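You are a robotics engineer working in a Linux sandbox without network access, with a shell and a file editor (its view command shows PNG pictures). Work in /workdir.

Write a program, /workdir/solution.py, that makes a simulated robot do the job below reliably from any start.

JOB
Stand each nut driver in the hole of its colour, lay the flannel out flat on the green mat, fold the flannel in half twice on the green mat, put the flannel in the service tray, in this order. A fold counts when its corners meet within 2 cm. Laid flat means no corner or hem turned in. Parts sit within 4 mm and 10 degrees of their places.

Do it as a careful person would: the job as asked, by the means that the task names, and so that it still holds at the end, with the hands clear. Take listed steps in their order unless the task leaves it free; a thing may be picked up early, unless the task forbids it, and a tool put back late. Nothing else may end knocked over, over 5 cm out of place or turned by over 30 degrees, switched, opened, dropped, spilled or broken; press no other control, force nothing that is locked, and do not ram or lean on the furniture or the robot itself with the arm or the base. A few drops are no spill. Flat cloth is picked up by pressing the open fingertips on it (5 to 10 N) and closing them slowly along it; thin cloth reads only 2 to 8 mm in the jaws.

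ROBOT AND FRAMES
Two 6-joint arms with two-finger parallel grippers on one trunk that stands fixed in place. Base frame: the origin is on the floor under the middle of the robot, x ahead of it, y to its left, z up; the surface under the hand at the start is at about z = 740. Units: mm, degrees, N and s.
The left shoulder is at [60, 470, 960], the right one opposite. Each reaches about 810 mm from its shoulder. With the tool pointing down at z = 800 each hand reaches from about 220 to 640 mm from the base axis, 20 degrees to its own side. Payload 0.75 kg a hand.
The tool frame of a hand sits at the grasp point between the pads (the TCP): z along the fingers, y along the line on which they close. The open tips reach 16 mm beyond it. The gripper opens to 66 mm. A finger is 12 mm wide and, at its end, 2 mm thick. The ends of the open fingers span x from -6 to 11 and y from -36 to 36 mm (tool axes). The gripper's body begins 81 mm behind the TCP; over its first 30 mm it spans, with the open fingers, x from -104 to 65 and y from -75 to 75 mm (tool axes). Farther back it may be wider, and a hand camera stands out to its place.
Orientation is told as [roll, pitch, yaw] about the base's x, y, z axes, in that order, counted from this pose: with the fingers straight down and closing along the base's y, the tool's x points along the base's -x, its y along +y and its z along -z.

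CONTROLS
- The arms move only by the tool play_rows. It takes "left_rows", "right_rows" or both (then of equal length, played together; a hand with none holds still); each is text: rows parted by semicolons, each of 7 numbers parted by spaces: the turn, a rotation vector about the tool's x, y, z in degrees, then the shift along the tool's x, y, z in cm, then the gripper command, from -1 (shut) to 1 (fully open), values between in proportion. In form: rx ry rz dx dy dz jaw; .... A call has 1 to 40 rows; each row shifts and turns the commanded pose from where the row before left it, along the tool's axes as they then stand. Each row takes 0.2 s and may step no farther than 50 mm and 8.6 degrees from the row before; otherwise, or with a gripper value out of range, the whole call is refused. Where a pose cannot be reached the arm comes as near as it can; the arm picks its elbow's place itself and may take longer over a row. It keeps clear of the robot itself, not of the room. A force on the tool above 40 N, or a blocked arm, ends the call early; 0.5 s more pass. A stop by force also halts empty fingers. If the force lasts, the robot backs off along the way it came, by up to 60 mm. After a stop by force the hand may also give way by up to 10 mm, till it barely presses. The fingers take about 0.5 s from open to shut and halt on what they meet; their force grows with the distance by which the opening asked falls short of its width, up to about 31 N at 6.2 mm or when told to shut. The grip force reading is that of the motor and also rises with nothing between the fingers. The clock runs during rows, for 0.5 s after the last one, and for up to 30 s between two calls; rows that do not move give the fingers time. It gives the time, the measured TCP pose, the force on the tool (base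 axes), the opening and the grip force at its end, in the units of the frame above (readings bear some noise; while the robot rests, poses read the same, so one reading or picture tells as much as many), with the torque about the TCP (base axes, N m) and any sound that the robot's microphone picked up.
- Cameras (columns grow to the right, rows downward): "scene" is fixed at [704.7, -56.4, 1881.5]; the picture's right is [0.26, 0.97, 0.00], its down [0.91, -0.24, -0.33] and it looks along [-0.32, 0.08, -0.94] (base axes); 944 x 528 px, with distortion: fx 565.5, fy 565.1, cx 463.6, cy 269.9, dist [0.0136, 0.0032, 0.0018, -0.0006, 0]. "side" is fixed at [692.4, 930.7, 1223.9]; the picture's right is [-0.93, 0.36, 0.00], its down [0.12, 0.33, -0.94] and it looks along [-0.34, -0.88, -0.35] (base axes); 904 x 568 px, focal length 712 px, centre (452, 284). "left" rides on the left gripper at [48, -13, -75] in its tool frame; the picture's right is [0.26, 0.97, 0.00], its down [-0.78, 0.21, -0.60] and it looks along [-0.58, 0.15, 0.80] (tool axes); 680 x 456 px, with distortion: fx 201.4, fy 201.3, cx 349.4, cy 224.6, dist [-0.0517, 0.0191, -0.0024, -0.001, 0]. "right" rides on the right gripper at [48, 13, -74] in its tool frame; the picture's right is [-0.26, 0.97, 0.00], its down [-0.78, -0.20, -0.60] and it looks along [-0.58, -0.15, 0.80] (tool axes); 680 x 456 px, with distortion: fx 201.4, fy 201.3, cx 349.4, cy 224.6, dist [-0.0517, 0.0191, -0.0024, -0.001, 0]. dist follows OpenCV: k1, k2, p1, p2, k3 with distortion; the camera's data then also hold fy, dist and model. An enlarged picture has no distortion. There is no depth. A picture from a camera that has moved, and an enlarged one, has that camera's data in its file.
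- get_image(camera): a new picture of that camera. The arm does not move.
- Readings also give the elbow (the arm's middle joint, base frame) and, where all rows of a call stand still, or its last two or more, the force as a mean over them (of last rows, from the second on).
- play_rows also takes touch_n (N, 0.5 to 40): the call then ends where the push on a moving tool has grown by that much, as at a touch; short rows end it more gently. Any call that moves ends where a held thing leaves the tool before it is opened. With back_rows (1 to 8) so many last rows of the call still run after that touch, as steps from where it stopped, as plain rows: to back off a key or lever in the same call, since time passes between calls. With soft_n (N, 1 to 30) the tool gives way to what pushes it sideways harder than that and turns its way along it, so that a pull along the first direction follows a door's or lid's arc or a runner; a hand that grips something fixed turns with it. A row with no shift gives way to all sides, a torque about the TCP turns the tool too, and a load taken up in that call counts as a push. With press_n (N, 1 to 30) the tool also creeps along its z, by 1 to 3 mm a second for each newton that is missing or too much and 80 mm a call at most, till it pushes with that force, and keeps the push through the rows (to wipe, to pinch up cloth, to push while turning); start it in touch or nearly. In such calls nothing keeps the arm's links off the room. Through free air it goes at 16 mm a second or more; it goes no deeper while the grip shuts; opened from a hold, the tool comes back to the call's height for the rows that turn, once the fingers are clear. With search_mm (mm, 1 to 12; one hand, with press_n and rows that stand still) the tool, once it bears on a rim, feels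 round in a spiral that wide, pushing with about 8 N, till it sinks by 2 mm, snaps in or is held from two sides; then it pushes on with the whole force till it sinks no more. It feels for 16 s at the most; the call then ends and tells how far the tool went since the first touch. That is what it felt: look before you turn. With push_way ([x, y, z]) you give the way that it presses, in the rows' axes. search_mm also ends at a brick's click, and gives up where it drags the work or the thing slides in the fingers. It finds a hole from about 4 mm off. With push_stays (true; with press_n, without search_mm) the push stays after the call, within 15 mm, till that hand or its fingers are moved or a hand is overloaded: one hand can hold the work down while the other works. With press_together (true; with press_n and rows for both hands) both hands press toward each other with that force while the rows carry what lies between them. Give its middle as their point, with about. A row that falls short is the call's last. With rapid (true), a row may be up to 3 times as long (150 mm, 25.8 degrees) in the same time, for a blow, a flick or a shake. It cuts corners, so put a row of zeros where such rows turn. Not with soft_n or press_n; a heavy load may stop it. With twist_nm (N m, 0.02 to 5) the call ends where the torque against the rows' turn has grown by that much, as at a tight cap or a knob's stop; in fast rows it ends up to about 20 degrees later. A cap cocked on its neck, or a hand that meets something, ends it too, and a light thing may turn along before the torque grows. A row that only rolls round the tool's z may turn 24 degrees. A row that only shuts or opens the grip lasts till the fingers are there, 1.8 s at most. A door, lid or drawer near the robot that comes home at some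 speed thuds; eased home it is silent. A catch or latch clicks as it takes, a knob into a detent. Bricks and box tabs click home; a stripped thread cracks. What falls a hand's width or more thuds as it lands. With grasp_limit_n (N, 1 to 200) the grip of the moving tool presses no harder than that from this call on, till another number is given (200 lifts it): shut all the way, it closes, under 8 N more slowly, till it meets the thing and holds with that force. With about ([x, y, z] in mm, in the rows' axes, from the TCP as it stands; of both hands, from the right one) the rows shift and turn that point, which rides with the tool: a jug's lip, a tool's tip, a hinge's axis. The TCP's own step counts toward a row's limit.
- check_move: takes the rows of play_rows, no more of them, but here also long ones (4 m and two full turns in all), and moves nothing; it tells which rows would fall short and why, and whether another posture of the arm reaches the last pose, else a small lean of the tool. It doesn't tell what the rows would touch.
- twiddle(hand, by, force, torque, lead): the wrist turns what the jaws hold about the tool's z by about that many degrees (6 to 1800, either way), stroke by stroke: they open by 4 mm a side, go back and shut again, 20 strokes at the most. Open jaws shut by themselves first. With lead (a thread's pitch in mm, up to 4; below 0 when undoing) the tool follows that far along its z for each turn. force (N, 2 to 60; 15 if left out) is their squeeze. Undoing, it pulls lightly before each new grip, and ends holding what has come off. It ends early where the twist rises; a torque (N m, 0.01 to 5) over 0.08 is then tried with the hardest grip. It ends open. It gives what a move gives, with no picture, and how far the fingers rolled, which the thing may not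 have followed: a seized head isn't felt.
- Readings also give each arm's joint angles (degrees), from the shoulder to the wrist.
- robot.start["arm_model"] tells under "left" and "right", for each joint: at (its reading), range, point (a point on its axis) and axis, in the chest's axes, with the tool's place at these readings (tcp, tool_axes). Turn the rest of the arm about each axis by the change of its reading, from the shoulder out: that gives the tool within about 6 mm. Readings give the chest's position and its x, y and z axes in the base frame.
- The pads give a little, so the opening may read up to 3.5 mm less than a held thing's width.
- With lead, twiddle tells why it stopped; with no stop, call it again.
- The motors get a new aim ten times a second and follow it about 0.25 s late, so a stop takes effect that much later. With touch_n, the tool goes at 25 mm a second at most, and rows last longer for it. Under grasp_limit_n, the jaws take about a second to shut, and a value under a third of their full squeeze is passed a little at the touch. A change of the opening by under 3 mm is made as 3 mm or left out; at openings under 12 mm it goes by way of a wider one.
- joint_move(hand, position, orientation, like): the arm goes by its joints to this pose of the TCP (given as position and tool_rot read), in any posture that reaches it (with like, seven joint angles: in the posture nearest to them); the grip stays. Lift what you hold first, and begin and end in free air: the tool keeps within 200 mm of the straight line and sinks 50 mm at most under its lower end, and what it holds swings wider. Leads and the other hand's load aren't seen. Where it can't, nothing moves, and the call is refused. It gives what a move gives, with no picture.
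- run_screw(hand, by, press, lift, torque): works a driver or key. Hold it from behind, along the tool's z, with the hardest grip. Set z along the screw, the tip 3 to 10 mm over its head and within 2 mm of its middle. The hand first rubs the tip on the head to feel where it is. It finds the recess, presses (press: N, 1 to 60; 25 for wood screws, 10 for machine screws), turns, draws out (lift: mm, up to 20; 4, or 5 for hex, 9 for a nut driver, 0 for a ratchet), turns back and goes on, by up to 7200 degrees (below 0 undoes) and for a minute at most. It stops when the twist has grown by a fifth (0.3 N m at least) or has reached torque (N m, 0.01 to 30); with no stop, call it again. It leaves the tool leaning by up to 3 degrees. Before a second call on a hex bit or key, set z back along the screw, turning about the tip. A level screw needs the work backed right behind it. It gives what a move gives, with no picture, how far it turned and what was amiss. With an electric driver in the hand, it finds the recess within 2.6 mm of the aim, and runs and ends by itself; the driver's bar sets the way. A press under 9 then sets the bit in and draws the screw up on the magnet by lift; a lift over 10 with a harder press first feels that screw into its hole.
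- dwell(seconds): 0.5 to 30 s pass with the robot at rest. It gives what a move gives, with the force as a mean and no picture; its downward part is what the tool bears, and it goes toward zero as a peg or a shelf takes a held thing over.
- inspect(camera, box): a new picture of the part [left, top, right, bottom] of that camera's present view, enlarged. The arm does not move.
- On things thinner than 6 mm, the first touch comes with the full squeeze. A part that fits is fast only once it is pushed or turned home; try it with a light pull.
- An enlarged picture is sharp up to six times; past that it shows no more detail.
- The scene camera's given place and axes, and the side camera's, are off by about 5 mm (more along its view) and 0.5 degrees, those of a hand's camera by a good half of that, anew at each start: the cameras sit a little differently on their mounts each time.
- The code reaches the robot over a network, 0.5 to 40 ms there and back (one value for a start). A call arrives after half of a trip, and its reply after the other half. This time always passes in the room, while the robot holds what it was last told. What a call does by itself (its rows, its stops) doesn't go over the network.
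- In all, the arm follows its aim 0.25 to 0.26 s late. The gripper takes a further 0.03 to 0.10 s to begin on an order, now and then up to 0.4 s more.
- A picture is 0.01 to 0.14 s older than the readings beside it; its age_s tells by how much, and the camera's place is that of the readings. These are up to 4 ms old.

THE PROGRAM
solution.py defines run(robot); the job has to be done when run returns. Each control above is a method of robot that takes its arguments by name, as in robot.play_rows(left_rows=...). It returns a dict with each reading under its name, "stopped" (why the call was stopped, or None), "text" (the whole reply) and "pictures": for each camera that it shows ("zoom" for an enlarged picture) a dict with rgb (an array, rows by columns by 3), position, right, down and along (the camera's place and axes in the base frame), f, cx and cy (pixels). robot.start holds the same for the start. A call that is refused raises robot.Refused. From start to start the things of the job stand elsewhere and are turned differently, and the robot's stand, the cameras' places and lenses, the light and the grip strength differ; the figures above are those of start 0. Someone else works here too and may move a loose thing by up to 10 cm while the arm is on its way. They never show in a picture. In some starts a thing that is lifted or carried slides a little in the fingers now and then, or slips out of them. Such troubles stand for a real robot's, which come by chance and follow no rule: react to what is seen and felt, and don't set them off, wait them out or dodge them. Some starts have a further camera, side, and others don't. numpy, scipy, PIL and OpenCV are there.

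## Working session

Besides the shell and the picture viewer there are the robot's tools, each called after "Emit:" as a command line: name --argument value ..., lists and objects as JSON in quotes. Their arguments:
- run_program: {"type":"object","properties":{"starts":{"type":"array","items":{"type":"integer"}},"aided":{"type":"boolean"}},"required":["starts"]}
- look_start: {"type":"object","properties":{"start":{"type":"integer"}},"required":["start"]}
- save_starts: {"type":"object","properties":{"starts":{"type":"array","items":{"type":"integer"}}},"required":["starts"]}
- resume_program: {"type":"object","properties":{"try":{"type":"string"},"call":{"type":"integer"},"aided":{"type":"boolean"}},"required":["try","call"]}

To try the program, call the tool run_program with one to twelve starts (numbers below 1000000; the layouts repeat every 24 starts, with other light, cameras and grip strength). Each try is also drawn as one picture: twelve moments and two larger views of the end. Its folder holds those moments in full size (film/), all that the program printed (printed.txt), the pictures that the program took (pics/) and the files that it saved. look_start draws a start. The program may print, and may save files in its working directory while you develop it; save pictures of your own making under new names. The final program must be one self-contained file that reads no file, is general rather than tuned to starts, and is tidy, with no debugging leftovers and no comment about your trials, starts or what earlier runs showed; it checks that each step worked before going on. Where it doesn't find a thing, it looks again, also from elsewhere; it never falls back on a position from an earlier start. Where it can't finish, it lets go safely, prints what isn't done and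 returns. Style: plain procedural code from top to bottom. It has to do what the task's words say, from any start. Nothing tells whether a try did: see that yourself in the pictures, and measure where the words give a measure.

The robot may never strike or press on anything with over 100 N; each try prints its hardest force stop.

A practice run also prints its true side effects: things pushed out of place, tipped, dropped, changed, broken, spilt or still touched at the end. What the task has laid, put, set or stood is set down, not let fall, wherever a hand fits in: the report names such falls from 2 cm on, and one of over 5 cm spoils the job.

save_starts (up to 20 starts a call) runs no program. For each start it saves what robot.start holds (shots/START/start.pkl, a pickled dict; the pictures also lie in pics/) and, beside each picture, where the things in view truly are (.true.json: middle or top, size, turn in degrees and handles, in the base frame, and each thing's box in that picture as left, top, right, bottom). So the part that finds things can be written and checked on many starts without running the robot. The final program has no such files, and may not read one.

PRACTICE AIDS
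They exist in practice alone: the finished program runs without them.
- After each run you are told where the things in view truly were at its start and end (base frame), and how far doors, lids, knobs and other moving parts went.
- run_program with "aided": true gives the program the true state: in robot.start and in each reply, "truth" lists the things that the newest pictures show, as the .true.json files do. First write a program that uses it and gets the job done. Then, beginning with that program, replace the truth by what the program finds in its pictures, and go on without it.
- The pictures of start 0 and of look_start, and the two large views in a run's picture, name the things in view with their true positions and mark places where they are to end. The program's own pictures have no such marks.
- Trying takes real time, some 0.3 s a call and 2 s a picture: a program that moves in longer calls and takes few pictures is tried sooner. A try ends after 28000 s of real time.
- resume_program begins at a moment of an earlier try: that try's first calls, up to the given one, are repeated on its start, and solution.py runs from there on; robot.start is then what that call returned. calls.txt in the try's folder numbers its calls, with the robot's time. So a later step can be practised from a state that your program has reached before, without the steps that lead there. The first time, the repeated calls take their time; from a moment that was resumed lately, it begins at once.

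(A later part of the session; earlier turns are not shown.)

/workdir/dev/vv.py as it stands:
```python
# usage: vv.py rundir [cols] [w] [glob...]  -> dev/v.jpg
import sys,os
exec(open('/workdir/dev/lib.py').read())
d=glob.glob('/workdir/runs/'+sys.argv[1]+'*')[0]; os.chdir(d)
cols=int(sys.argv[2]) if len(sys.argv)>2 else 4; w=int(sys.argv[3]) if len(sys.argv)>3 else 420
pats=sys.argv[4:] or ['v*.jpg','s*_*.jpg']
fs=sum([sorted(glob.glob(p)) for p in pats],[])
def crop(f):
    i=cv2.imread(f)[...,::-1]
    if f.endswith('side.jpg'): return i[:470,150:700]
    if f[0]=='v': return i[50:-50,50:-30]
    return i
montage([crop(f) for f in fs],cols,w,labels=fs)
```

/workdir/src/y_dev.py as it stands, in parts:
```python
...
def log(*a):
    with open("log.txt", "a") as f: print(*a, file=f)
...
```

Emit:
run_program --starts '[0,1,2,14]' --aided true

```text
start 0: the program ran to its end; ended at 446 s after 243 calls; force stops 0; side effects: flannel is still touched; picture: runs/023_start0/film.png
truly, at the start (base frame, mm): service tray middle [413.0, 282.0, 769.0], turned -90.0 degrees; red nut driver middle [393.0, 213.0, 756.0], turned -90.0 degrees; orange nut driver middle [393.0, 397.0, 756.0], turned -90.0 degrees; yellow nut driver middle [393.0, 167.0, 756.0], turned -90.0 degrees; green nut driver middle [393.0, 305.0, 756.0], turned -90.0 degrees; blue nut driver middle [394.0, 351.0, 756.0], turned -90.0 degrees; black nut driver middle [393.0, 259.0, 756.0], turned -90.0 degrees; flannel middle [411.0, -124.0, 763.0], its own corners [[483.0, -144.0, 743.0], [396.0, -236.0, 744.0], [305.0, -163.0, 741.0], [476.0, -35.0, 741.0]], 19% lying open; green mat top [440.0, -128.0, 740.0], turned -90.0 degrees; service tray top [392.0, 282.0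, 746.0], turned -90.0 degrees
truly, at the end (base frame, mm): service tray middle [413.0, 282.0, 769.0], turned -90.0 degrees; red nut driver middle [393.0, 213.0, 756.0], turned -90.0 degrees; orange nut driver middle [393.0, 397.0, 756.0], turned -90.0 degrees; yellow nut driver middle [393.0, 167.0, 756.0], turned -90.0 degrees; green nut driver middle [393.0, 305.0, 756.0], turned -90.0 degrees; blue nut driver middle [394.0, 351.0, 756.0], turned -90.0 degrees; black nut driver middle [393.0, 259.0, 756.0], turned -90.0 degrees; flannel middle [444.0, -104.0, 750.0], its own corners [[599.0, 84.0, 741.0], [572.0, -269.0, 741.0], [327.0, -289.0, 812.0], [324.0, 95.0, 797.0]], 79% lying open; green mat top [440.0, -128.0, 740.0], turned -90.0 degrees; service tray top [392.0, 282.0, 746.0], turned -90.0 degrees
EXC ValueError('operands could not be broadcast together with shapes (3,) (2,) ')

start 1: the program ran to its end; ended at 491 s after 263 calls; force stops 0; side effects: none; picture: runs/023_start1/film.png
truly, at the start (base frame, mm): service tray middle [463.0, 232.0, 769.0], turned -90.0 degrees; red nut driver middle [444.0, 163.0, 756.0], turned -90.0 degrees; orange nut driver middle [443.0, 347.0, 756.0], turned -90.0 degrees; yellow nut driver middle [443.0, 117.0, 756.0], turned -90.0 degrees; green nut driver middle [443.0, 255.0, 756.0], turned -90.0 degrees; blue nut driver middle [444.0, 301.0, 756.0], turned -90.0 degrees; black nut driver middle [443.0, 209.0, 756.0], turned -90.0 degrees; flannel middle [410.0, -200.0, 761.0], its own corners [[486.0, -192.0, 750.0], [431.0, -313.0, 745.0], [331.0, -288.0, 741.0], [440.0, -108.0, 741.0]], 19% lying open; green mat top [490.0, -178.0, 740.0], turned -90.0 degrees; service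 tray top [442.0, 232.0, 746.0], turned -90.0 degrees
truly, at the end (base frame, mm): service tray middle [463.0, 232.0, 769.0], turned -90.0 degrees; red nut driver middle [444.0, 163.0, 756.0], turned -90.0 degrees; orange nut driver middle [443.0, 347.0, 756.0], turned -90.0 degrees; yellow nut driver middle [443.0, 117.0, 756.0], turned -90.0 degrees; green nut driver middle [443.0, 255.0, 756.0], turned -90.0 degrees; blue nut driver middle [444.0, 301.0, 756.0], turned -90.0 degrees; black nut driver middle [443.0, 209.0, 756.0], turned -90.0 degrees; flannel middle [528.0, -224.0, 752.0], its own corners [[571.0, 14.0, 742.0], [594.0, -345.0, 748.0], [385.0, -405.0, 741.0], [541.0, -259.0, 741.0]], 34% lying open; green mat top [490.0, -178.0, 740.0], turned -90.0 degrees; service tray top [442.0, 232.0, 746.0], turned -90.0 degrees; folded blue work t-shirt middle [514.0, 571.0, 769.0], turned -89.0 degrees; folded blue work t-shirt middle [531.0, 576.0, 749.0], turned -91.0 degrees
EXC Trouble('the flannel could not be laid flat')

start 2: the program ran to its end; ended at 536 s after 234 calls; force stops 0; side effects: none; picture: runs/023_start2/film.png
truly, at the start (base frame, mm): service tray middle [413.0, 82.0, 769.0], turned -90.0 degrees; red nut driver middle [394.0, 13.0, 756.0], turned -90.0 degrees; orange nut driver middle [393.0, 197.0, 756.0], turned -90.0 degrees; yellow nut driver middle [393.0, -33.0, 756.0], turned -90.0 degrees; green nut driver middle [393.0, 105.0, 756.0], turned -90.0 degrees; blue nut driver middle [394.0, 151.0, 756.0], turned -90.0 degrees; black nut driver middle [393.0, 59.0, 756.0], turned -90.0 degrees; flannel middle [466.0, -285.0, 764.0], its own corners [[543.0, -294.0, 741.0], [452.0, -400.0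, 742.0], [355.0, -336.0, 741.0], [515.0, -232.0, 742.0]], 19% lying open; green mat top [440.0, -328.0, 740.0], turned -90.0 degrees; service tray top [392.0, 82.0, 746.0], turned -90.0 degrees
truly, at the end (base frame, mm): service tray middle [413.0, 83.0, 769.0], turned -90.0 degrees; red nut driver middle [394.0, 14.0, 756.0], turned -90.0 degrees; orange nut driver middle [394.0, 198.0, 756.0], turned -90.0 degrees; yellow nut driver middle [394.0, -32.0, 756.0], turned -90.0 degrees; green nut driver middle [394.0, 106.0, 756.0], turned -90.0 degrees; blue nut driver middle [394.0, 152.0, 756.0], turned -90.0 degrees; black nut driver middle [394.0, 60.0, 756.0], turned -90.0 degrees; flannel middle [423.0, -328.0, 758.0], its own corners [[428.0, -447.0, 756.0], [301.0, -197.0, 741.0], [530.0, -382.0, 741.0], [410.0, -327.0, 780.0]], 27% lying open; green mat top [440.0, -328.0, 740.0], turned -90.0 degrees; service tray top [392.0, 83.0, 746.0], turned -90.0 degrees; folded blue work t-shirt middle [464.0, 421.0, 769.0], turned -89.0 degrees; folded blue work t-shirt middle [481.0, 426.0, 749.0], turned -91.0 degrees
EXC Trouble('the flannel could not be laid flat')

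start 14: the program ran to its end; ended at 562 s after 330 calls; force stops 0; side effects: none; picture: runs/023_start14/film.png
truly, at the start (base frame, mm): service tray middle [363.0, 432.0, 769.0], turned -90.0 degrees; red nut driver middle [344.0, 363.0, 756.0], turned -90.0 degrees; orange nut driver middle [343.0, 547.0, 756.0], turned -90.0 degrees; yellow nut driver middle [343.0, 317.0, 756.0], turned -90.0 degrees; green nut driver middle [343.0, 455.0, 756.0], turned -90.0 degrees; blue nut driver middle [344.0, 501.0, 756.0], turned -90.0 degrees; black nut driver middle [343.0, 409.0, 756.0], turned -90.0 degrees; flannel middle [311.0, 74.0, 761.0], its own corners [[391.0, 57.0, 741.0], [316.0, -38.0, 742.0], [217.0, -1.0, 741.0], [365.0, 175.0, 741.0]], 20% lying open; green mat top [390.0, 22.0, 740.0], turned -90.0 degrees; service tray top [342.0, 432.0, 746.0], turned -90.0 degrees
truly, at the end (base frame, mm): service tray middle [363.0, 432.0, 769.0], turned -90.0 degrees; red nut driver middle [344.0, 363.0, 756.0], turned -90.0 degrees; orange nut driver middle [343.0, 547.0, 756.0], turned -90.0 degrees; yellow nut driver middle [343.0, 317.0, 756.0], turned -90.0 degrees; green nut driver middle [343.0, 455.0, 756.0], turned -90.0 degrees; blue nut driver middle [344.0, 501.0, 756.0], turned -90.0 degrees; black nut driver middle [343.0, 409.0, 756.0], turned -90.0 degrees; flannel middle [393.0, 62.0, 747.0], its own corners [[479.0, 226.0, 774.0], [443.0, -131.0, 741.0], [252.0, -105.0, 752.0], [357.0, 242.0, 755.0]], 49% lying open; green mat top [390.0, 22.0, 740.0], turned -90.0 degrees; service tray top [342.0, 432.0, 746.0], turned -90.0 degrees; folded blue work t-shirt middle [414.0, 771.0, 769.0], turned -89.0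 degrees; folded blue work t-shirt middle [431.0, 776.0, 749.0], turned -91.0 degrees
EXC Trouble('the flannel could not be laid flat')
```

```bash
cd /workdir; grep -v "^\[.*[0-9] $" runs/023_start0/log.txt | grep -v "pic c" | cut -c1-220 | tail -n +8; python3 dev/vv.py 023_start0 5 380
```

```text
       [ 0.3, -0.4, -0.1,  0.2,  0.2,  0.5]]), 'right': array([[-0.3, -1.3, -1.1, -0.3, -0.2, -0.3],
       [ 0.4, -0.3,  0.3,  0.4,  0.1,  0.5]])}
STATE surveyed t 62.6
TRUTH [[483, -144, 743], [396, -236, 744], [305, -163, 741], [476, -35, 741]] {'top_z': 822.0, 'lies_open': 0.19}
cloth share 0.18 [(304, -165, 96, 0.95), (345, -196, 123, 0.21), (387, -239, 105, 0.89), (453, -230, 112, 0.26), (482, -150, 60, 0.0), (486, -40, 108, 0.36), (454, -5, 131, 0.0), (373, -32, 126, 0.0), (319, -122, 132, 0.
STATE round0 t 68.3
flat? [-184.5 -271.7 -174.8 -242.7] dent 13.7 [0.  8.9 2.6 0. ] share 0.180
take right [ 304.2 -164.7] likeness 0.95 long False
grip right [ 332.2 -166.7] yaw 51 lean 0 at [ 333.7 -166.9  740.9] w 6.6 g 11.9
HELD pinch True 2.0
TRUTH [[304, 45, 741], [445, -50, 758], [558, -334, 772], [375, -111, 742]] {'top_z': 798.0, 'lies_open': 0.43}
cloth share 0.41 [(302, -134, 98, 0.28), (513, -313, 88, 0.38), (561, -281, 125, 0.37), (572, -196, 134, 0.0), (420, 48, 128, 0.29), (291, 40, 83, 0.53)]
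take left [291.4  40.1] likeness 0.53 long False
grip left [319.4  32.1] yaw -92 lean 0 at [319.   29.3 742.7] w 2.3 g 24.3
HELD pinch True 2.3
SPAN 450.4338261238731
draw in [448.9  83.7] 180.3299332659343 run 190.0 190.0
TRUTH [[270, 94, 787], [413, -180, 741], [256, -377, 741], [413, -78, 741]] {'top_z': 824.0, 'lies_open': 0.46}
cloth share 0.44 [(213, -344, 129, 0.33), (259, -376, 99, 0.79), (289, -329, 134, 0.0), (417, -180, 103, 1.0), (416, -80, 111, 0.77), (240, 95, 64, 0.51), (220, 79, 116, 0.26), (194, 17, 106, 0.26)]
take right [ 416.9 -180.5] likeness 1.00 long True
[ 195  137.9] n8 {'press_n': 7.0} | r [ 391.1 -165.1  740.9] e[-1.8  1.4 -1.1] q[40 38 94  5 49  8] F[-1  0  3] w14.9 g0 stopped in row 5 (right hand): the held thing left the tool; the commanded pose is now the measured
      TEXT right joints allow a turn about the tool's z of: [160.0, -180.0] stopped in row 5 (right hand): the held thing left the tool; the commanded pose is now the measured one
grip right [ 392.9 -166.5] yaw 32 lean 0 at [ 391.1 -165.1  740.9] w 14.9 g 0.2
HELD pinch False 0.0
TRUTH [[270, 90, 802], [419, -182, 741], [253, -374, 741], [423, -79, 741]] {'top_z': 823.0, 'lies_open': 0.46}
cloth share 0.45 [(215, -346, 125, 0.29), (257, -375, 105, 0.94), (288, -327, 135, 0.0), (420, -182, 89, 1.0), (426, -82, 108, 0.93), (241, 96, 79, 0.59), (208, 17, 118, 0.0)]
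take right [ 419.8 -182. ] likeness 1.00 long True
grip right [ 391.8 -188. ] yaw -44 lean 0 at [ 394.1 -187.7  740.7] w 1.7 g 26.9
HELD pinch True 1.7
SPAN 368.16764821566903
TRUTH [[519, 107, 741], [530, -261, 741], [286, -271, 741], [560, -149, 741]] {'top_z': 788.0, 'lies_open': 0.37}
cloth share 0.36 [(288, -274, 71, 0.42), (534, -261, 104, 0.9), (563, -151, 104, 0.82), (530, 8, 133, 0.23), (519, 106, 94, 0.5), (434, -62, 136, 0.2)]
STATE round1 t 181.3
flat? [  35.5  -90.2  -22.9 -308.3] dent 49.6 [0.  4.2 9.  5. ] share 0.359
take right [ 533.6 -261.5] likeness 0.90 long False
grip right [ 517.6 -237.5] yaw 9 lean 0 at [ 518.7 -235.6  740.6] w 2.0 g 18.5
HELD pinch True 2.0
TRUTH [[494, -58, 741], [529, -326, 774], [458, -54, 743], [335, -51, 749]] {'top_z': 805.0, 'lies_open': 0.29}
cloth share 0.28 [(327, -129, 119, 0.0), (523, -313, 81, 0.33), (557, -276, 128, 0.48), (495, -59, 95, 0.41), (416, -20, 116, 0.43), (341, -51, 125, 0.0), (310, -79, 106, 0.34)]
take left [415.5 -19.5] likeness 0.43 long False
grip left [419.5 -43.5] yaw -54 lean 12 at [424.9 -49.3 743.2] w 4.0 g 31.0
HELD pinch True 4.0
SPAN 389.39447479789914
TRUTH [[533, 48, 741], [467, -277, 741], [296, -213, 741], [502, 74, 757]] {'top_z': 783.0, 'lies_open': 0.45}
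cloth share 0.44 [(295, -214, 101, 1.0), (474, -293, 100, 0.29), (542, 63, 104, 0.7), (479, 99, 126, 0.34), (419, 60, 104, 0.41)]
STATE round2 t 245.0
flat? [ -49.9 -141.1  -34.  -248.7] dent 5.2 [ 0.  10.   2.9  7. ] share 0.438
take right [ 295.2 -214.2] likeness 1.00 long False
[ 414  254.3] n8 {'press_n': 7.0} | r [ 326.  -207.9  740.8] e[ 0.8  2.3 -1.2] q[ 42  28 114   5  38 -13] F[-1 -1  4] w6.6 g0 stopped in row 6 (right hand): the held thing left the tool; the commanded pose is now the mea
      TEXT right joints allow a turn about the tool's z of: [190.0, -160.0] stopped in row 6 (right hand): the held thing left the tool; the commanded pose is now the measured one
grip right [ 325.2 -210.2] yaw 55 lean 0 at [ 326.  -207.9  740.8] w 6.6 g 0.1
HELD pinch True 2.3
TRUTH [[330, 7, 742], [423, -112, 744], [573, -337, 797], [414, -104, 741]] {'top_z': 804.0, 'lies_open': 0.32}
cloth share 0.30 [(289, -54, 98, 0.0), (507, -317, 94, 0.3), (553, -274, 116, 0.58), (514, -132, 144, 0.32), (332, 6, 93, 0.64)]
take left [332.1   6. ] likeness 0.64 long True
grip left [344.1 -18. ] yaw -120 lean 0 at [344.8 -19.3 741.8] w 2.0 g 31.2
HELD pinch True 2.0
SPAN 459.02870345918615
draw in [448.9  83.7] 180.3299332659343 run 190.0 190.0
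TRUTH [[267, 95, 808], [380, -176, 741], [209, -373, 684], [439, -114, 741]] {'top_z': 812.0, 'lies_open': 0.48}
cloth share 0.44 [(209, -212, 75, 0.0), (237, -330, 67, 0.67), (407, -204, 124, 0.46), (440, -118, 103, 0.74), (238, 100, 27, 0.0), (221, 33, 135, 0.23)]
take right [ 236.7 -329.7] likeness 0.67 long False
grip right [ 252.7 -307.7] yaw 121 lean 0 at [ 252.3 -306.1  741.1] w 2.6 g 30.6
HELD pinch True 2.6
SPAN 441.80414920218294
draw in [448.9  83.7] 180.3299332659343 run 190.0 190.0
TRUTH [[265, 95, 807], [326, -209, 741], [246, -377, 741], [379, -166, 741]] {'top_z': 811.0, 'lies_open': 0.31}
cloth share 0.29 [(201, -360, 110, 0.58), (247, -378, 99, 0.98), (338, -229, 138, 0.26), (380, -167, 100, 0.63), (254, 55, 72, 0.0)]
take right [ 247.1 -378.4] likeness 0.98 long False
grip right [ 245.1 -350.4] yaw -11 lean 0 at [ 244.9 -346.6  741.3] w 2.3 g 12.1
HELD pinch True 2.3
SPAN 450.88081228397573
draw in [448.9  83.7] 180.3299332659343 run 190.0 190.0
TRUTH [[266, 96, 808], [386, -189, 744], [240, -387, 740], [440, -128, 741]] {'top_z': 812.0, 'lies_open': 0.44}
cloth share 0.43 [(238, -390, 72, 0.25), (414, -215, 116, 0.62), (414, -175, 143, 0.0), (441, -128, 98, 0.78), (237, 100, 30, 0.0)]
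take right [ 413.6 -215.5] likeness 0.62 long True
grip right [ 395.6 -199.5] yaw -2 lean 0 at [ 395.2 -197.4  742.1] w 4.6 g 3.2
HELD pinch True 1.7
SPAN 347.55115745349866
TRUTH [[532, 80, 741], [498, -232, 762], [323, -326, 749], [269, 44, 748]] {'top_z': 783.0, 'lies_open': 0.65}
cloth share 0.65 [(320, -328, 97, 1.0), (485, -310, 120, 0.56), (516, -268, 143, 0.2), (533, 81, 93, 0.92), (267, 42, 97, 0.91)]
STATE round3 t 410.2
flat? [ -18.2 -171.4   -1.6  -66.2] dent 14.8 [ 9.1 10.   5.6  9.2] share 0.646
grip left [286.4  29.5] yaw -76 lean 0 at [303.3  27.6 742.9] w 6.6 g 15.7
HELD sweep True 1.7
TRUTH [[531, 81, 741], [498, -232, 762], [323, -326, 751], [307, 46, 768]] {'top_z': 783.0, 'lies_open': 0.63}
cloth share 0.62 [(322, -330, 93, 1.0), (486, -309, 120, 0.54), (512, -266, 143, 0.0), (532, 81, 96, 0.93), (335, 57, 105, 0.46), (305, 14, 137, 0.0)]
grip right [ 336.4 -312.2] yaw 94 lean 0 at [ 361.4 -306.3  740.3] w 3.3 g 4.9
HELD sweep True 1.7
SPAN 368.9034865029171
Traceback (most recent call last):
  File "solution.py", line 1875, in run
    spread_flannel(); save_state("flat"); print("flat at", S.last["t"])
    ~~~~~~~~~~~~~~^^
  File "solution.py", line 1814, in spread_flannel
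    lay_out(cloth, pair)
    ~~~~~~~^^^^^^^^^^^^^
  File "solution.py", line 1783, in lay_out
    lay_edge(station(0, 0), S.mat[2] + 180)
    ~~~~~~~~^^^^^^^^^^^^^^^^^^^^^^^^^^^^^^^
  File "solution.py", line 1595, in lay_edge
    pose = next(filter(None, options), None)
  File "solution.py", line 1594, in <genexpr>
    options = (low_pose(hand, [end, end + 30 * direction(way)], yaw, way + 180, tilt, ground) for tilt in range(30, -41, -10))
                                    ~~~~^~~~~~~~~~~~~~~~~~~~~
ValueError: operands could not be broadcast together with shapes (3,) (2,) 
```

View /workdir/dev/v.jpg

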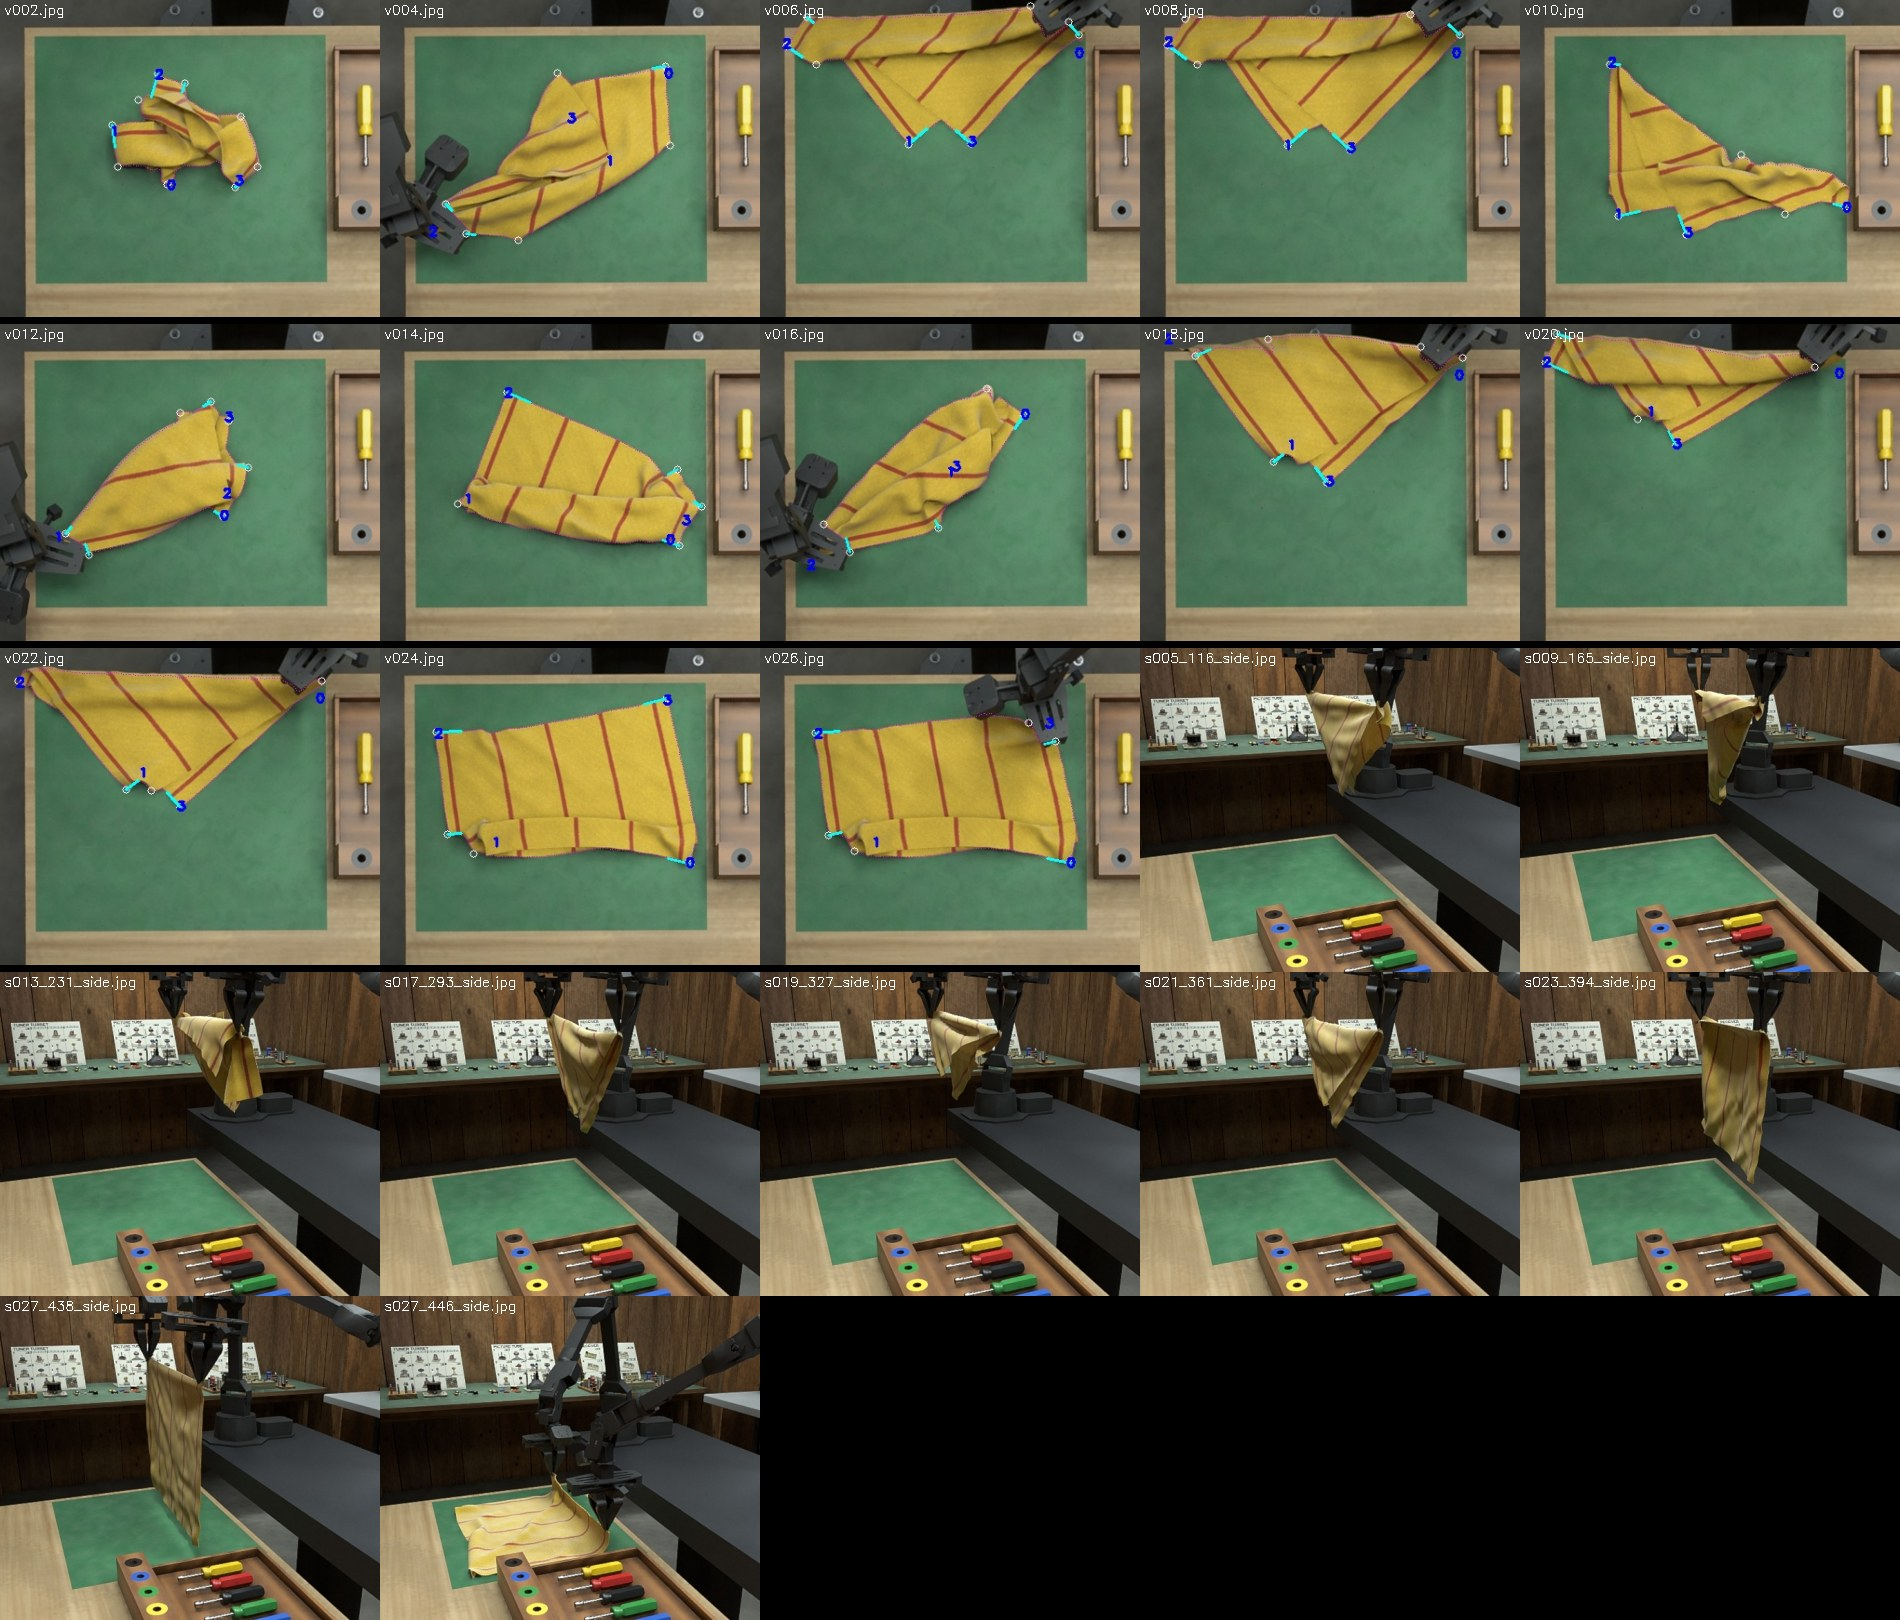

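```bash
cd /workdir && cat > dev/lg.sh <<'EOF'
#!/bin/bash
# short log
grep -v "^\[.*[0-9] $" /workdir/runs/$1*/log.txt | grep -v "pic c\|^survey\|^  *\[\|TEXT\|^cloth share\|^flat? \[.*share 0\.[0-7]" | sed 's/.top_z.: [0-9.]*, //; s/.lies_open.://; s/, \(7[0-9][0-9]\)\]/]/g' | cut -c1-${2:-130}
EOF
chmod +x dev/lg.sh; dev/lg.sh 023_start1/ | grep -v "^grip"; python3 dev/vv.py 023_start1/ 7 270
```

```text
grep: /workdir/runs/023_start1/*/log.txt: No such file or directory
Traceback (most recent call last):
  File "/workdir/dev/vv.py", line 4, in <module>
    d=glob.glob('/workdir/runs/'+sys.argv[1]+'*')[0]; os.chdir(d)
                                                      ~~~~~~~~^^^
NotADirectoryError: [Errno 20] Not a directory: '/workdir/runs/023_start1/c028_scenez.pkl'
```

View /workdir/dev/v.jpg

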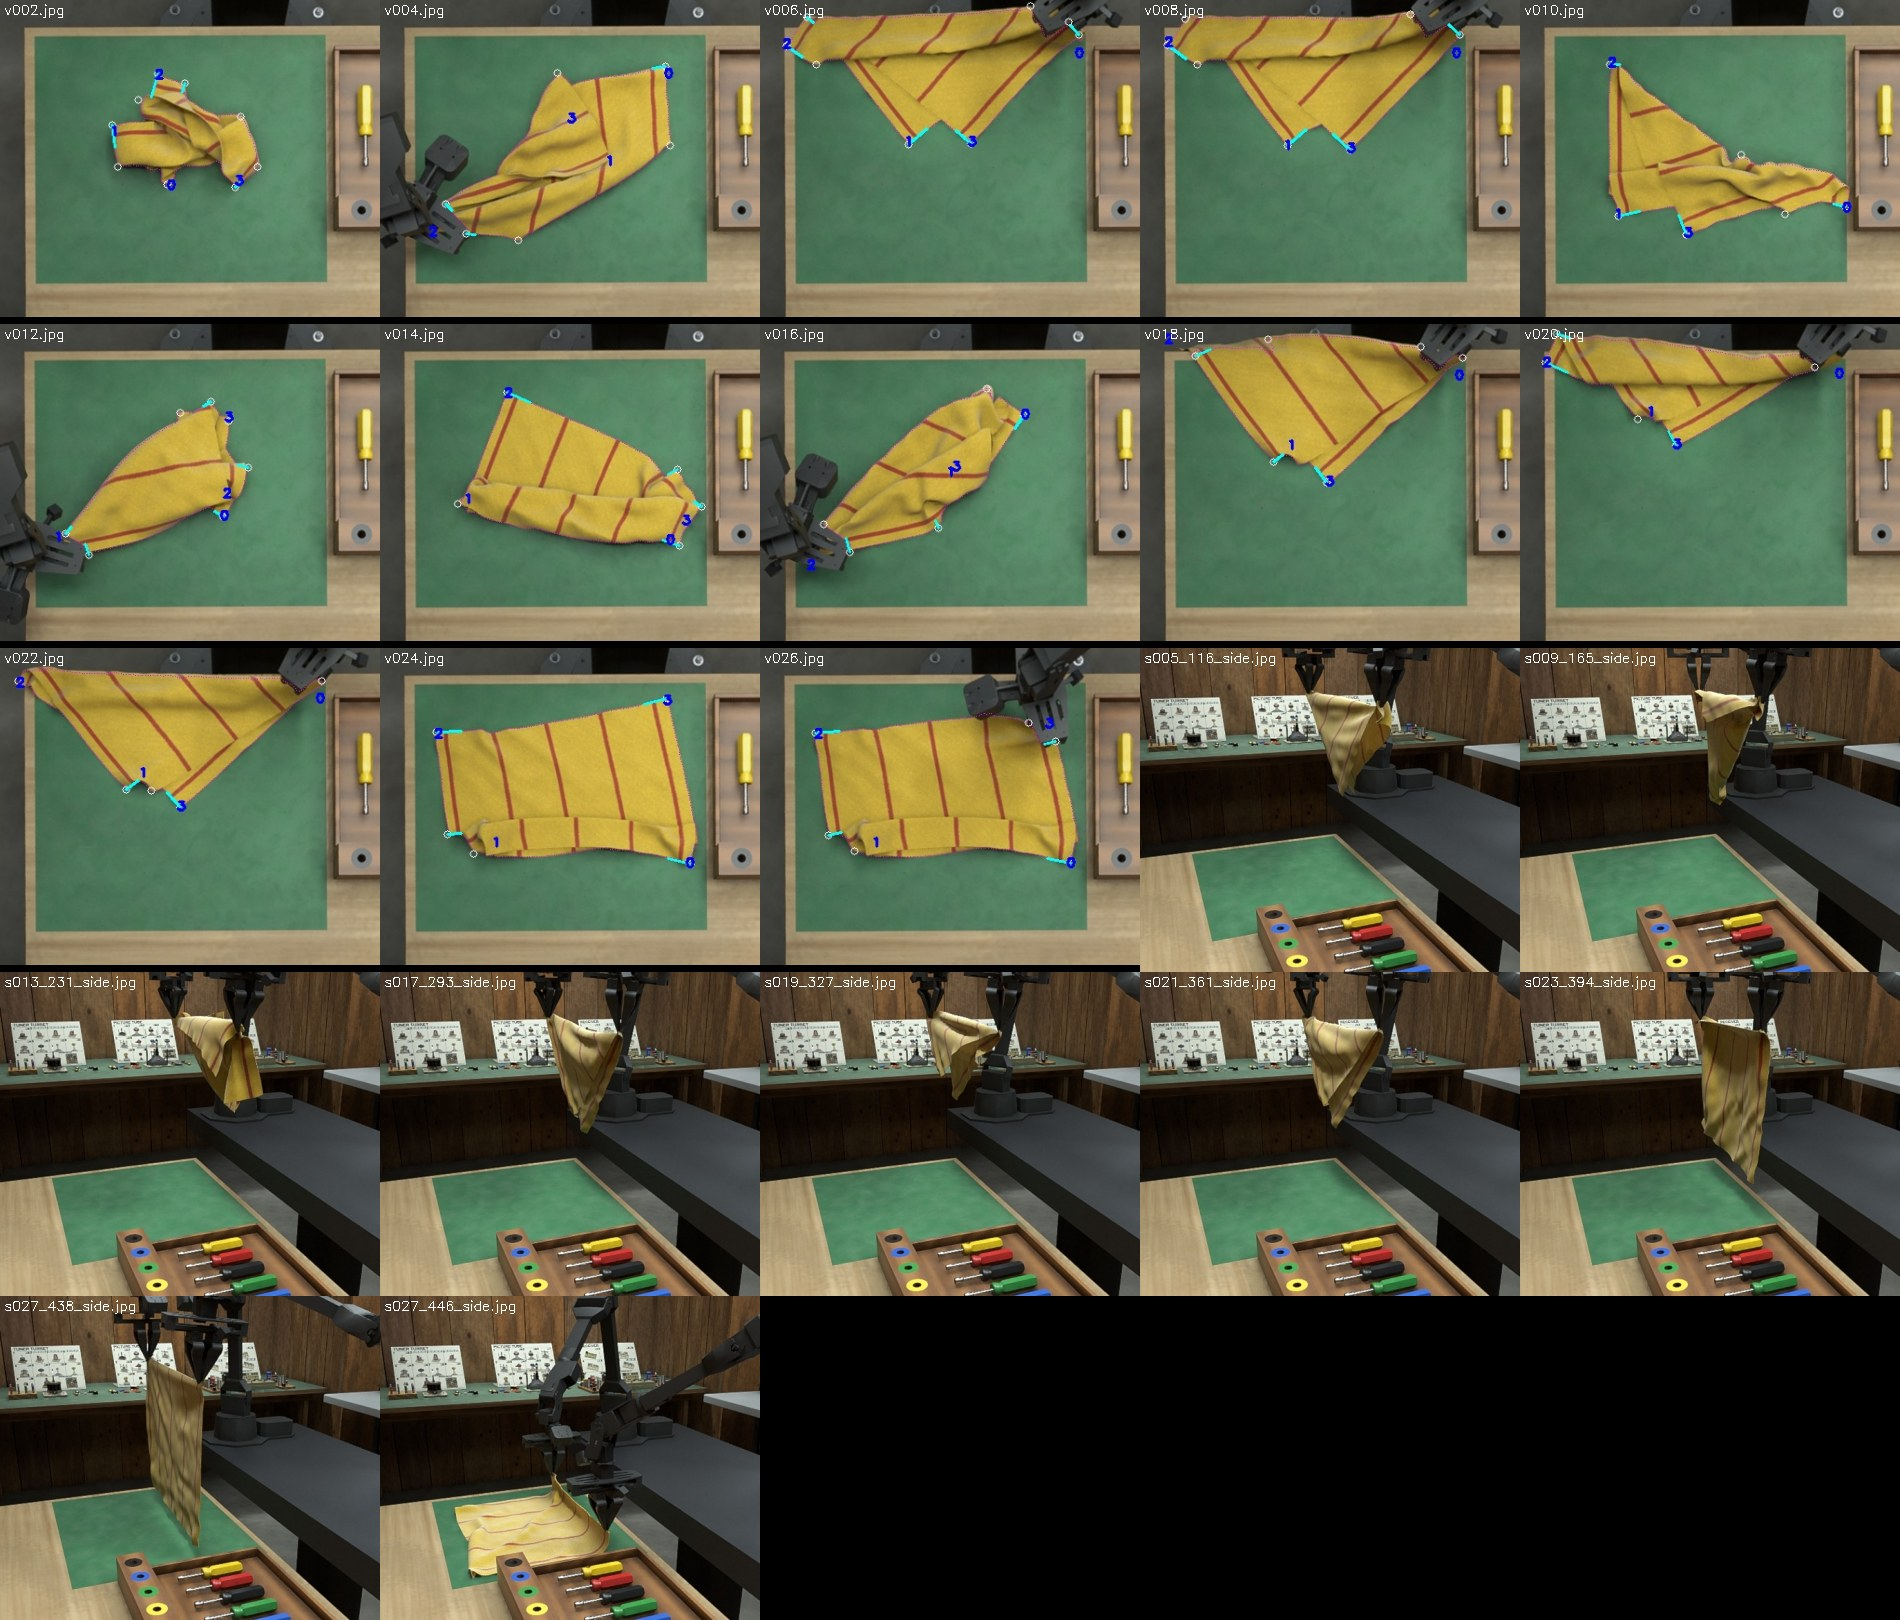

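```bash
cd /workdir && sed -i 's#runs/$1\*/log.txt#runs/$1/log.txt#' dev/lg.sh && python3 - <<'EOF'
p='/workdir/dev/vv.py'; t=open(p).read()
t=t.replace("d=glob.glob('/workdir/runs/'+sys.argv[1]+'*')[0]; os.chdir(d)","os.path.exists('/workdir/dev/v.jpg') and os.remove('/workdir/dev/v.jpg'); d=sorted(glob.glob('/workdir/runs/'+sys.argv[1]+'*'))[0]; os.chdir(d)")
t=t.replace("fs=sum([sorted(glob.glob(p)) for p in pats],[])","fs=sorted(sum([glob.glob(p) for p in pats],[]),key=lambda f:(int(f[1:4]),f[0]!='v',f))")
open(p,'w').write(t)
EOF
dev/lg.sh 023_start1 | grep -v "^grip"; python3 dev/vv.py 023_start1 7 270
```

```text
shades [[-86.  -71.9 -50. ]
STATE surveyed t 64.1
TRUTH [[486, -192], [431, -313], [331, -288], [440, -108]] { 0.19}
STATE round0 t 69.7
take right [ 431.1 -315.3] likeness 0.97 long False
HELD pinch False 0.0
TRUTH [[488, -191], [440, -315], [321, -289], [443, -111]] { 0.2}
take right [ 323.4 -289.4] likeness 0.98 long False
HELD pinch True 1.5
TRUTH [[447, -32], [449, -200], [622, -308], [474, -239]] { 0.39}
take left [438.2  -9.1] likeness 0.29 long False
HELD pinch True 2.3
SPAN 438.48673132528353
draw in [499.8  35. ] 180.02297755273727 run 190.0 190.0
TRUTH [[294, 50], [481, -162], [318, -423], [419, -219]] { 0.44}
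take right [ 319.9 -420.8] likeness 1.00 long False
HELD pinch True 2.6
SPAN 450.68824051486234
draw in [499.8  35. ] 180.02297755273727 run 190.0 190.0
TRUTH [[295, 51], [455, -202], [267, -423], [485, -160]] { 0.47}
take right [ 284. -404.] likeness 0.62 long False
HELD pinch True 1.6
SPAN 451.58301200444043
draw in [499.8  35. ] 180.02297755273727 run 190.0 190.0
TRUTH [[296, 49], [391, -230], [244, -290], [457, -181]] { 0.36}
take right [ 298.3 -358.9] likeness 0.55 long False
HELD pinch True 3.3
SPAN 411.22041839374117
TRUTH [[591, -23], [486, -272], [518, -353], [479, -223]] { 0.28}
STATE round1 t 242.7
take right [591.1 -21.9] likeness 0.47 long False
HELD pinch False 0.0
[ 445  265.6] n23  | r [575.5 -64.7 826.4] e[ 325.5  405.3 -163.6] q[ 49  56  51 -41  54  66] F[4 6 1] w0.0 g9 stopped in row 3 (r
TRUTH [[596, -19], [487, -267], [512, -348], [481, -218]] { 0.29}
take right [ 471.7 -271.3] likeness 0.47 long False
HELD pinch True 2.0
TRUTH [[496, -137], [606, -376], [493, -281], [457, -23]] { 0.38}
take left [462.6   3.5] likeness 0.59 long True
HELD pinch True 2.2
SPAN 450.08510127591256
draw in [499.8  35. ] 180.02297755273727 run 190.0 190.0
TRUTH [[408, -76], [333, -376], [457, -266], [291, 40]] { 0.38}
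take right [ 460. -266.] likeness 1.00 long True
HELD pinch True 2.0
SPAN 373.2473570966675
TRUTH [[388, 61], [384, -319], [565, -348], [527, 20]] { 0.58}
STATE round2 t 385.6
take left [388.4  61.6] likeness 0.71 long False
[ 675  395.5] n8 {'press_n': 7.0} | l [413.1  46.9 742.2] e[ 0.7 -2.7  0.2] q[-51  55  59   0  65  47] F[-2  3  2] w13.8 g2 stoppe
HELD pinch True 2.4
TRUTH [[416, 54], [382, -318], [566, -347], [526, 21]] { 0.57}
take right [ 567.9 -346.4] likeness 1.00 long False
HELD pinch True 2.3
SPAN 460.185057086723
draw in [499.8  35. ] 180.02297755273727 run 190.0 190.0
TRUTH [[315, 46, 803], [436, -266], [293, -440], [427, -147]] { 0.49}
take right [ 456.2 -272.6] likeness 0.74 long True
[ 792  449.3] n4  | r [ 434.4 -252.8  761.3] e[-1.6 -3.2 -6.5] q[31 33 99 -2 46 21] F[-1 -1 -1] w0.0 g12 stopped in row 4 (right h
HELD pinch False 0.0
TRUTH [[315, 45, 805], [442, -264], [280, -440], [435, -151]] { 0.49}
take right [ 459.4 -272.8] likeness 0.76 long True
HELD pinch True 2.2
SPAN 370.9690925433923
TRUTH [[571, 14], [594, -345], [385, -405], [541, -259]] { 0.34}
STATE round3 t 490.8
Traceback (most recent call last):
  File "solution.py", line 1875, in run
    spread_flannel(); save_state("flat"); print("flat at", S.last["t"])
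    ~~~~~~~~~~~~~~^^
  File "solution.py", line 1820, in spread_flannel
    raise Trouble("the flannel could not be laid flat")
<run_path>.Trouble: the flannel could not be laid flat
```

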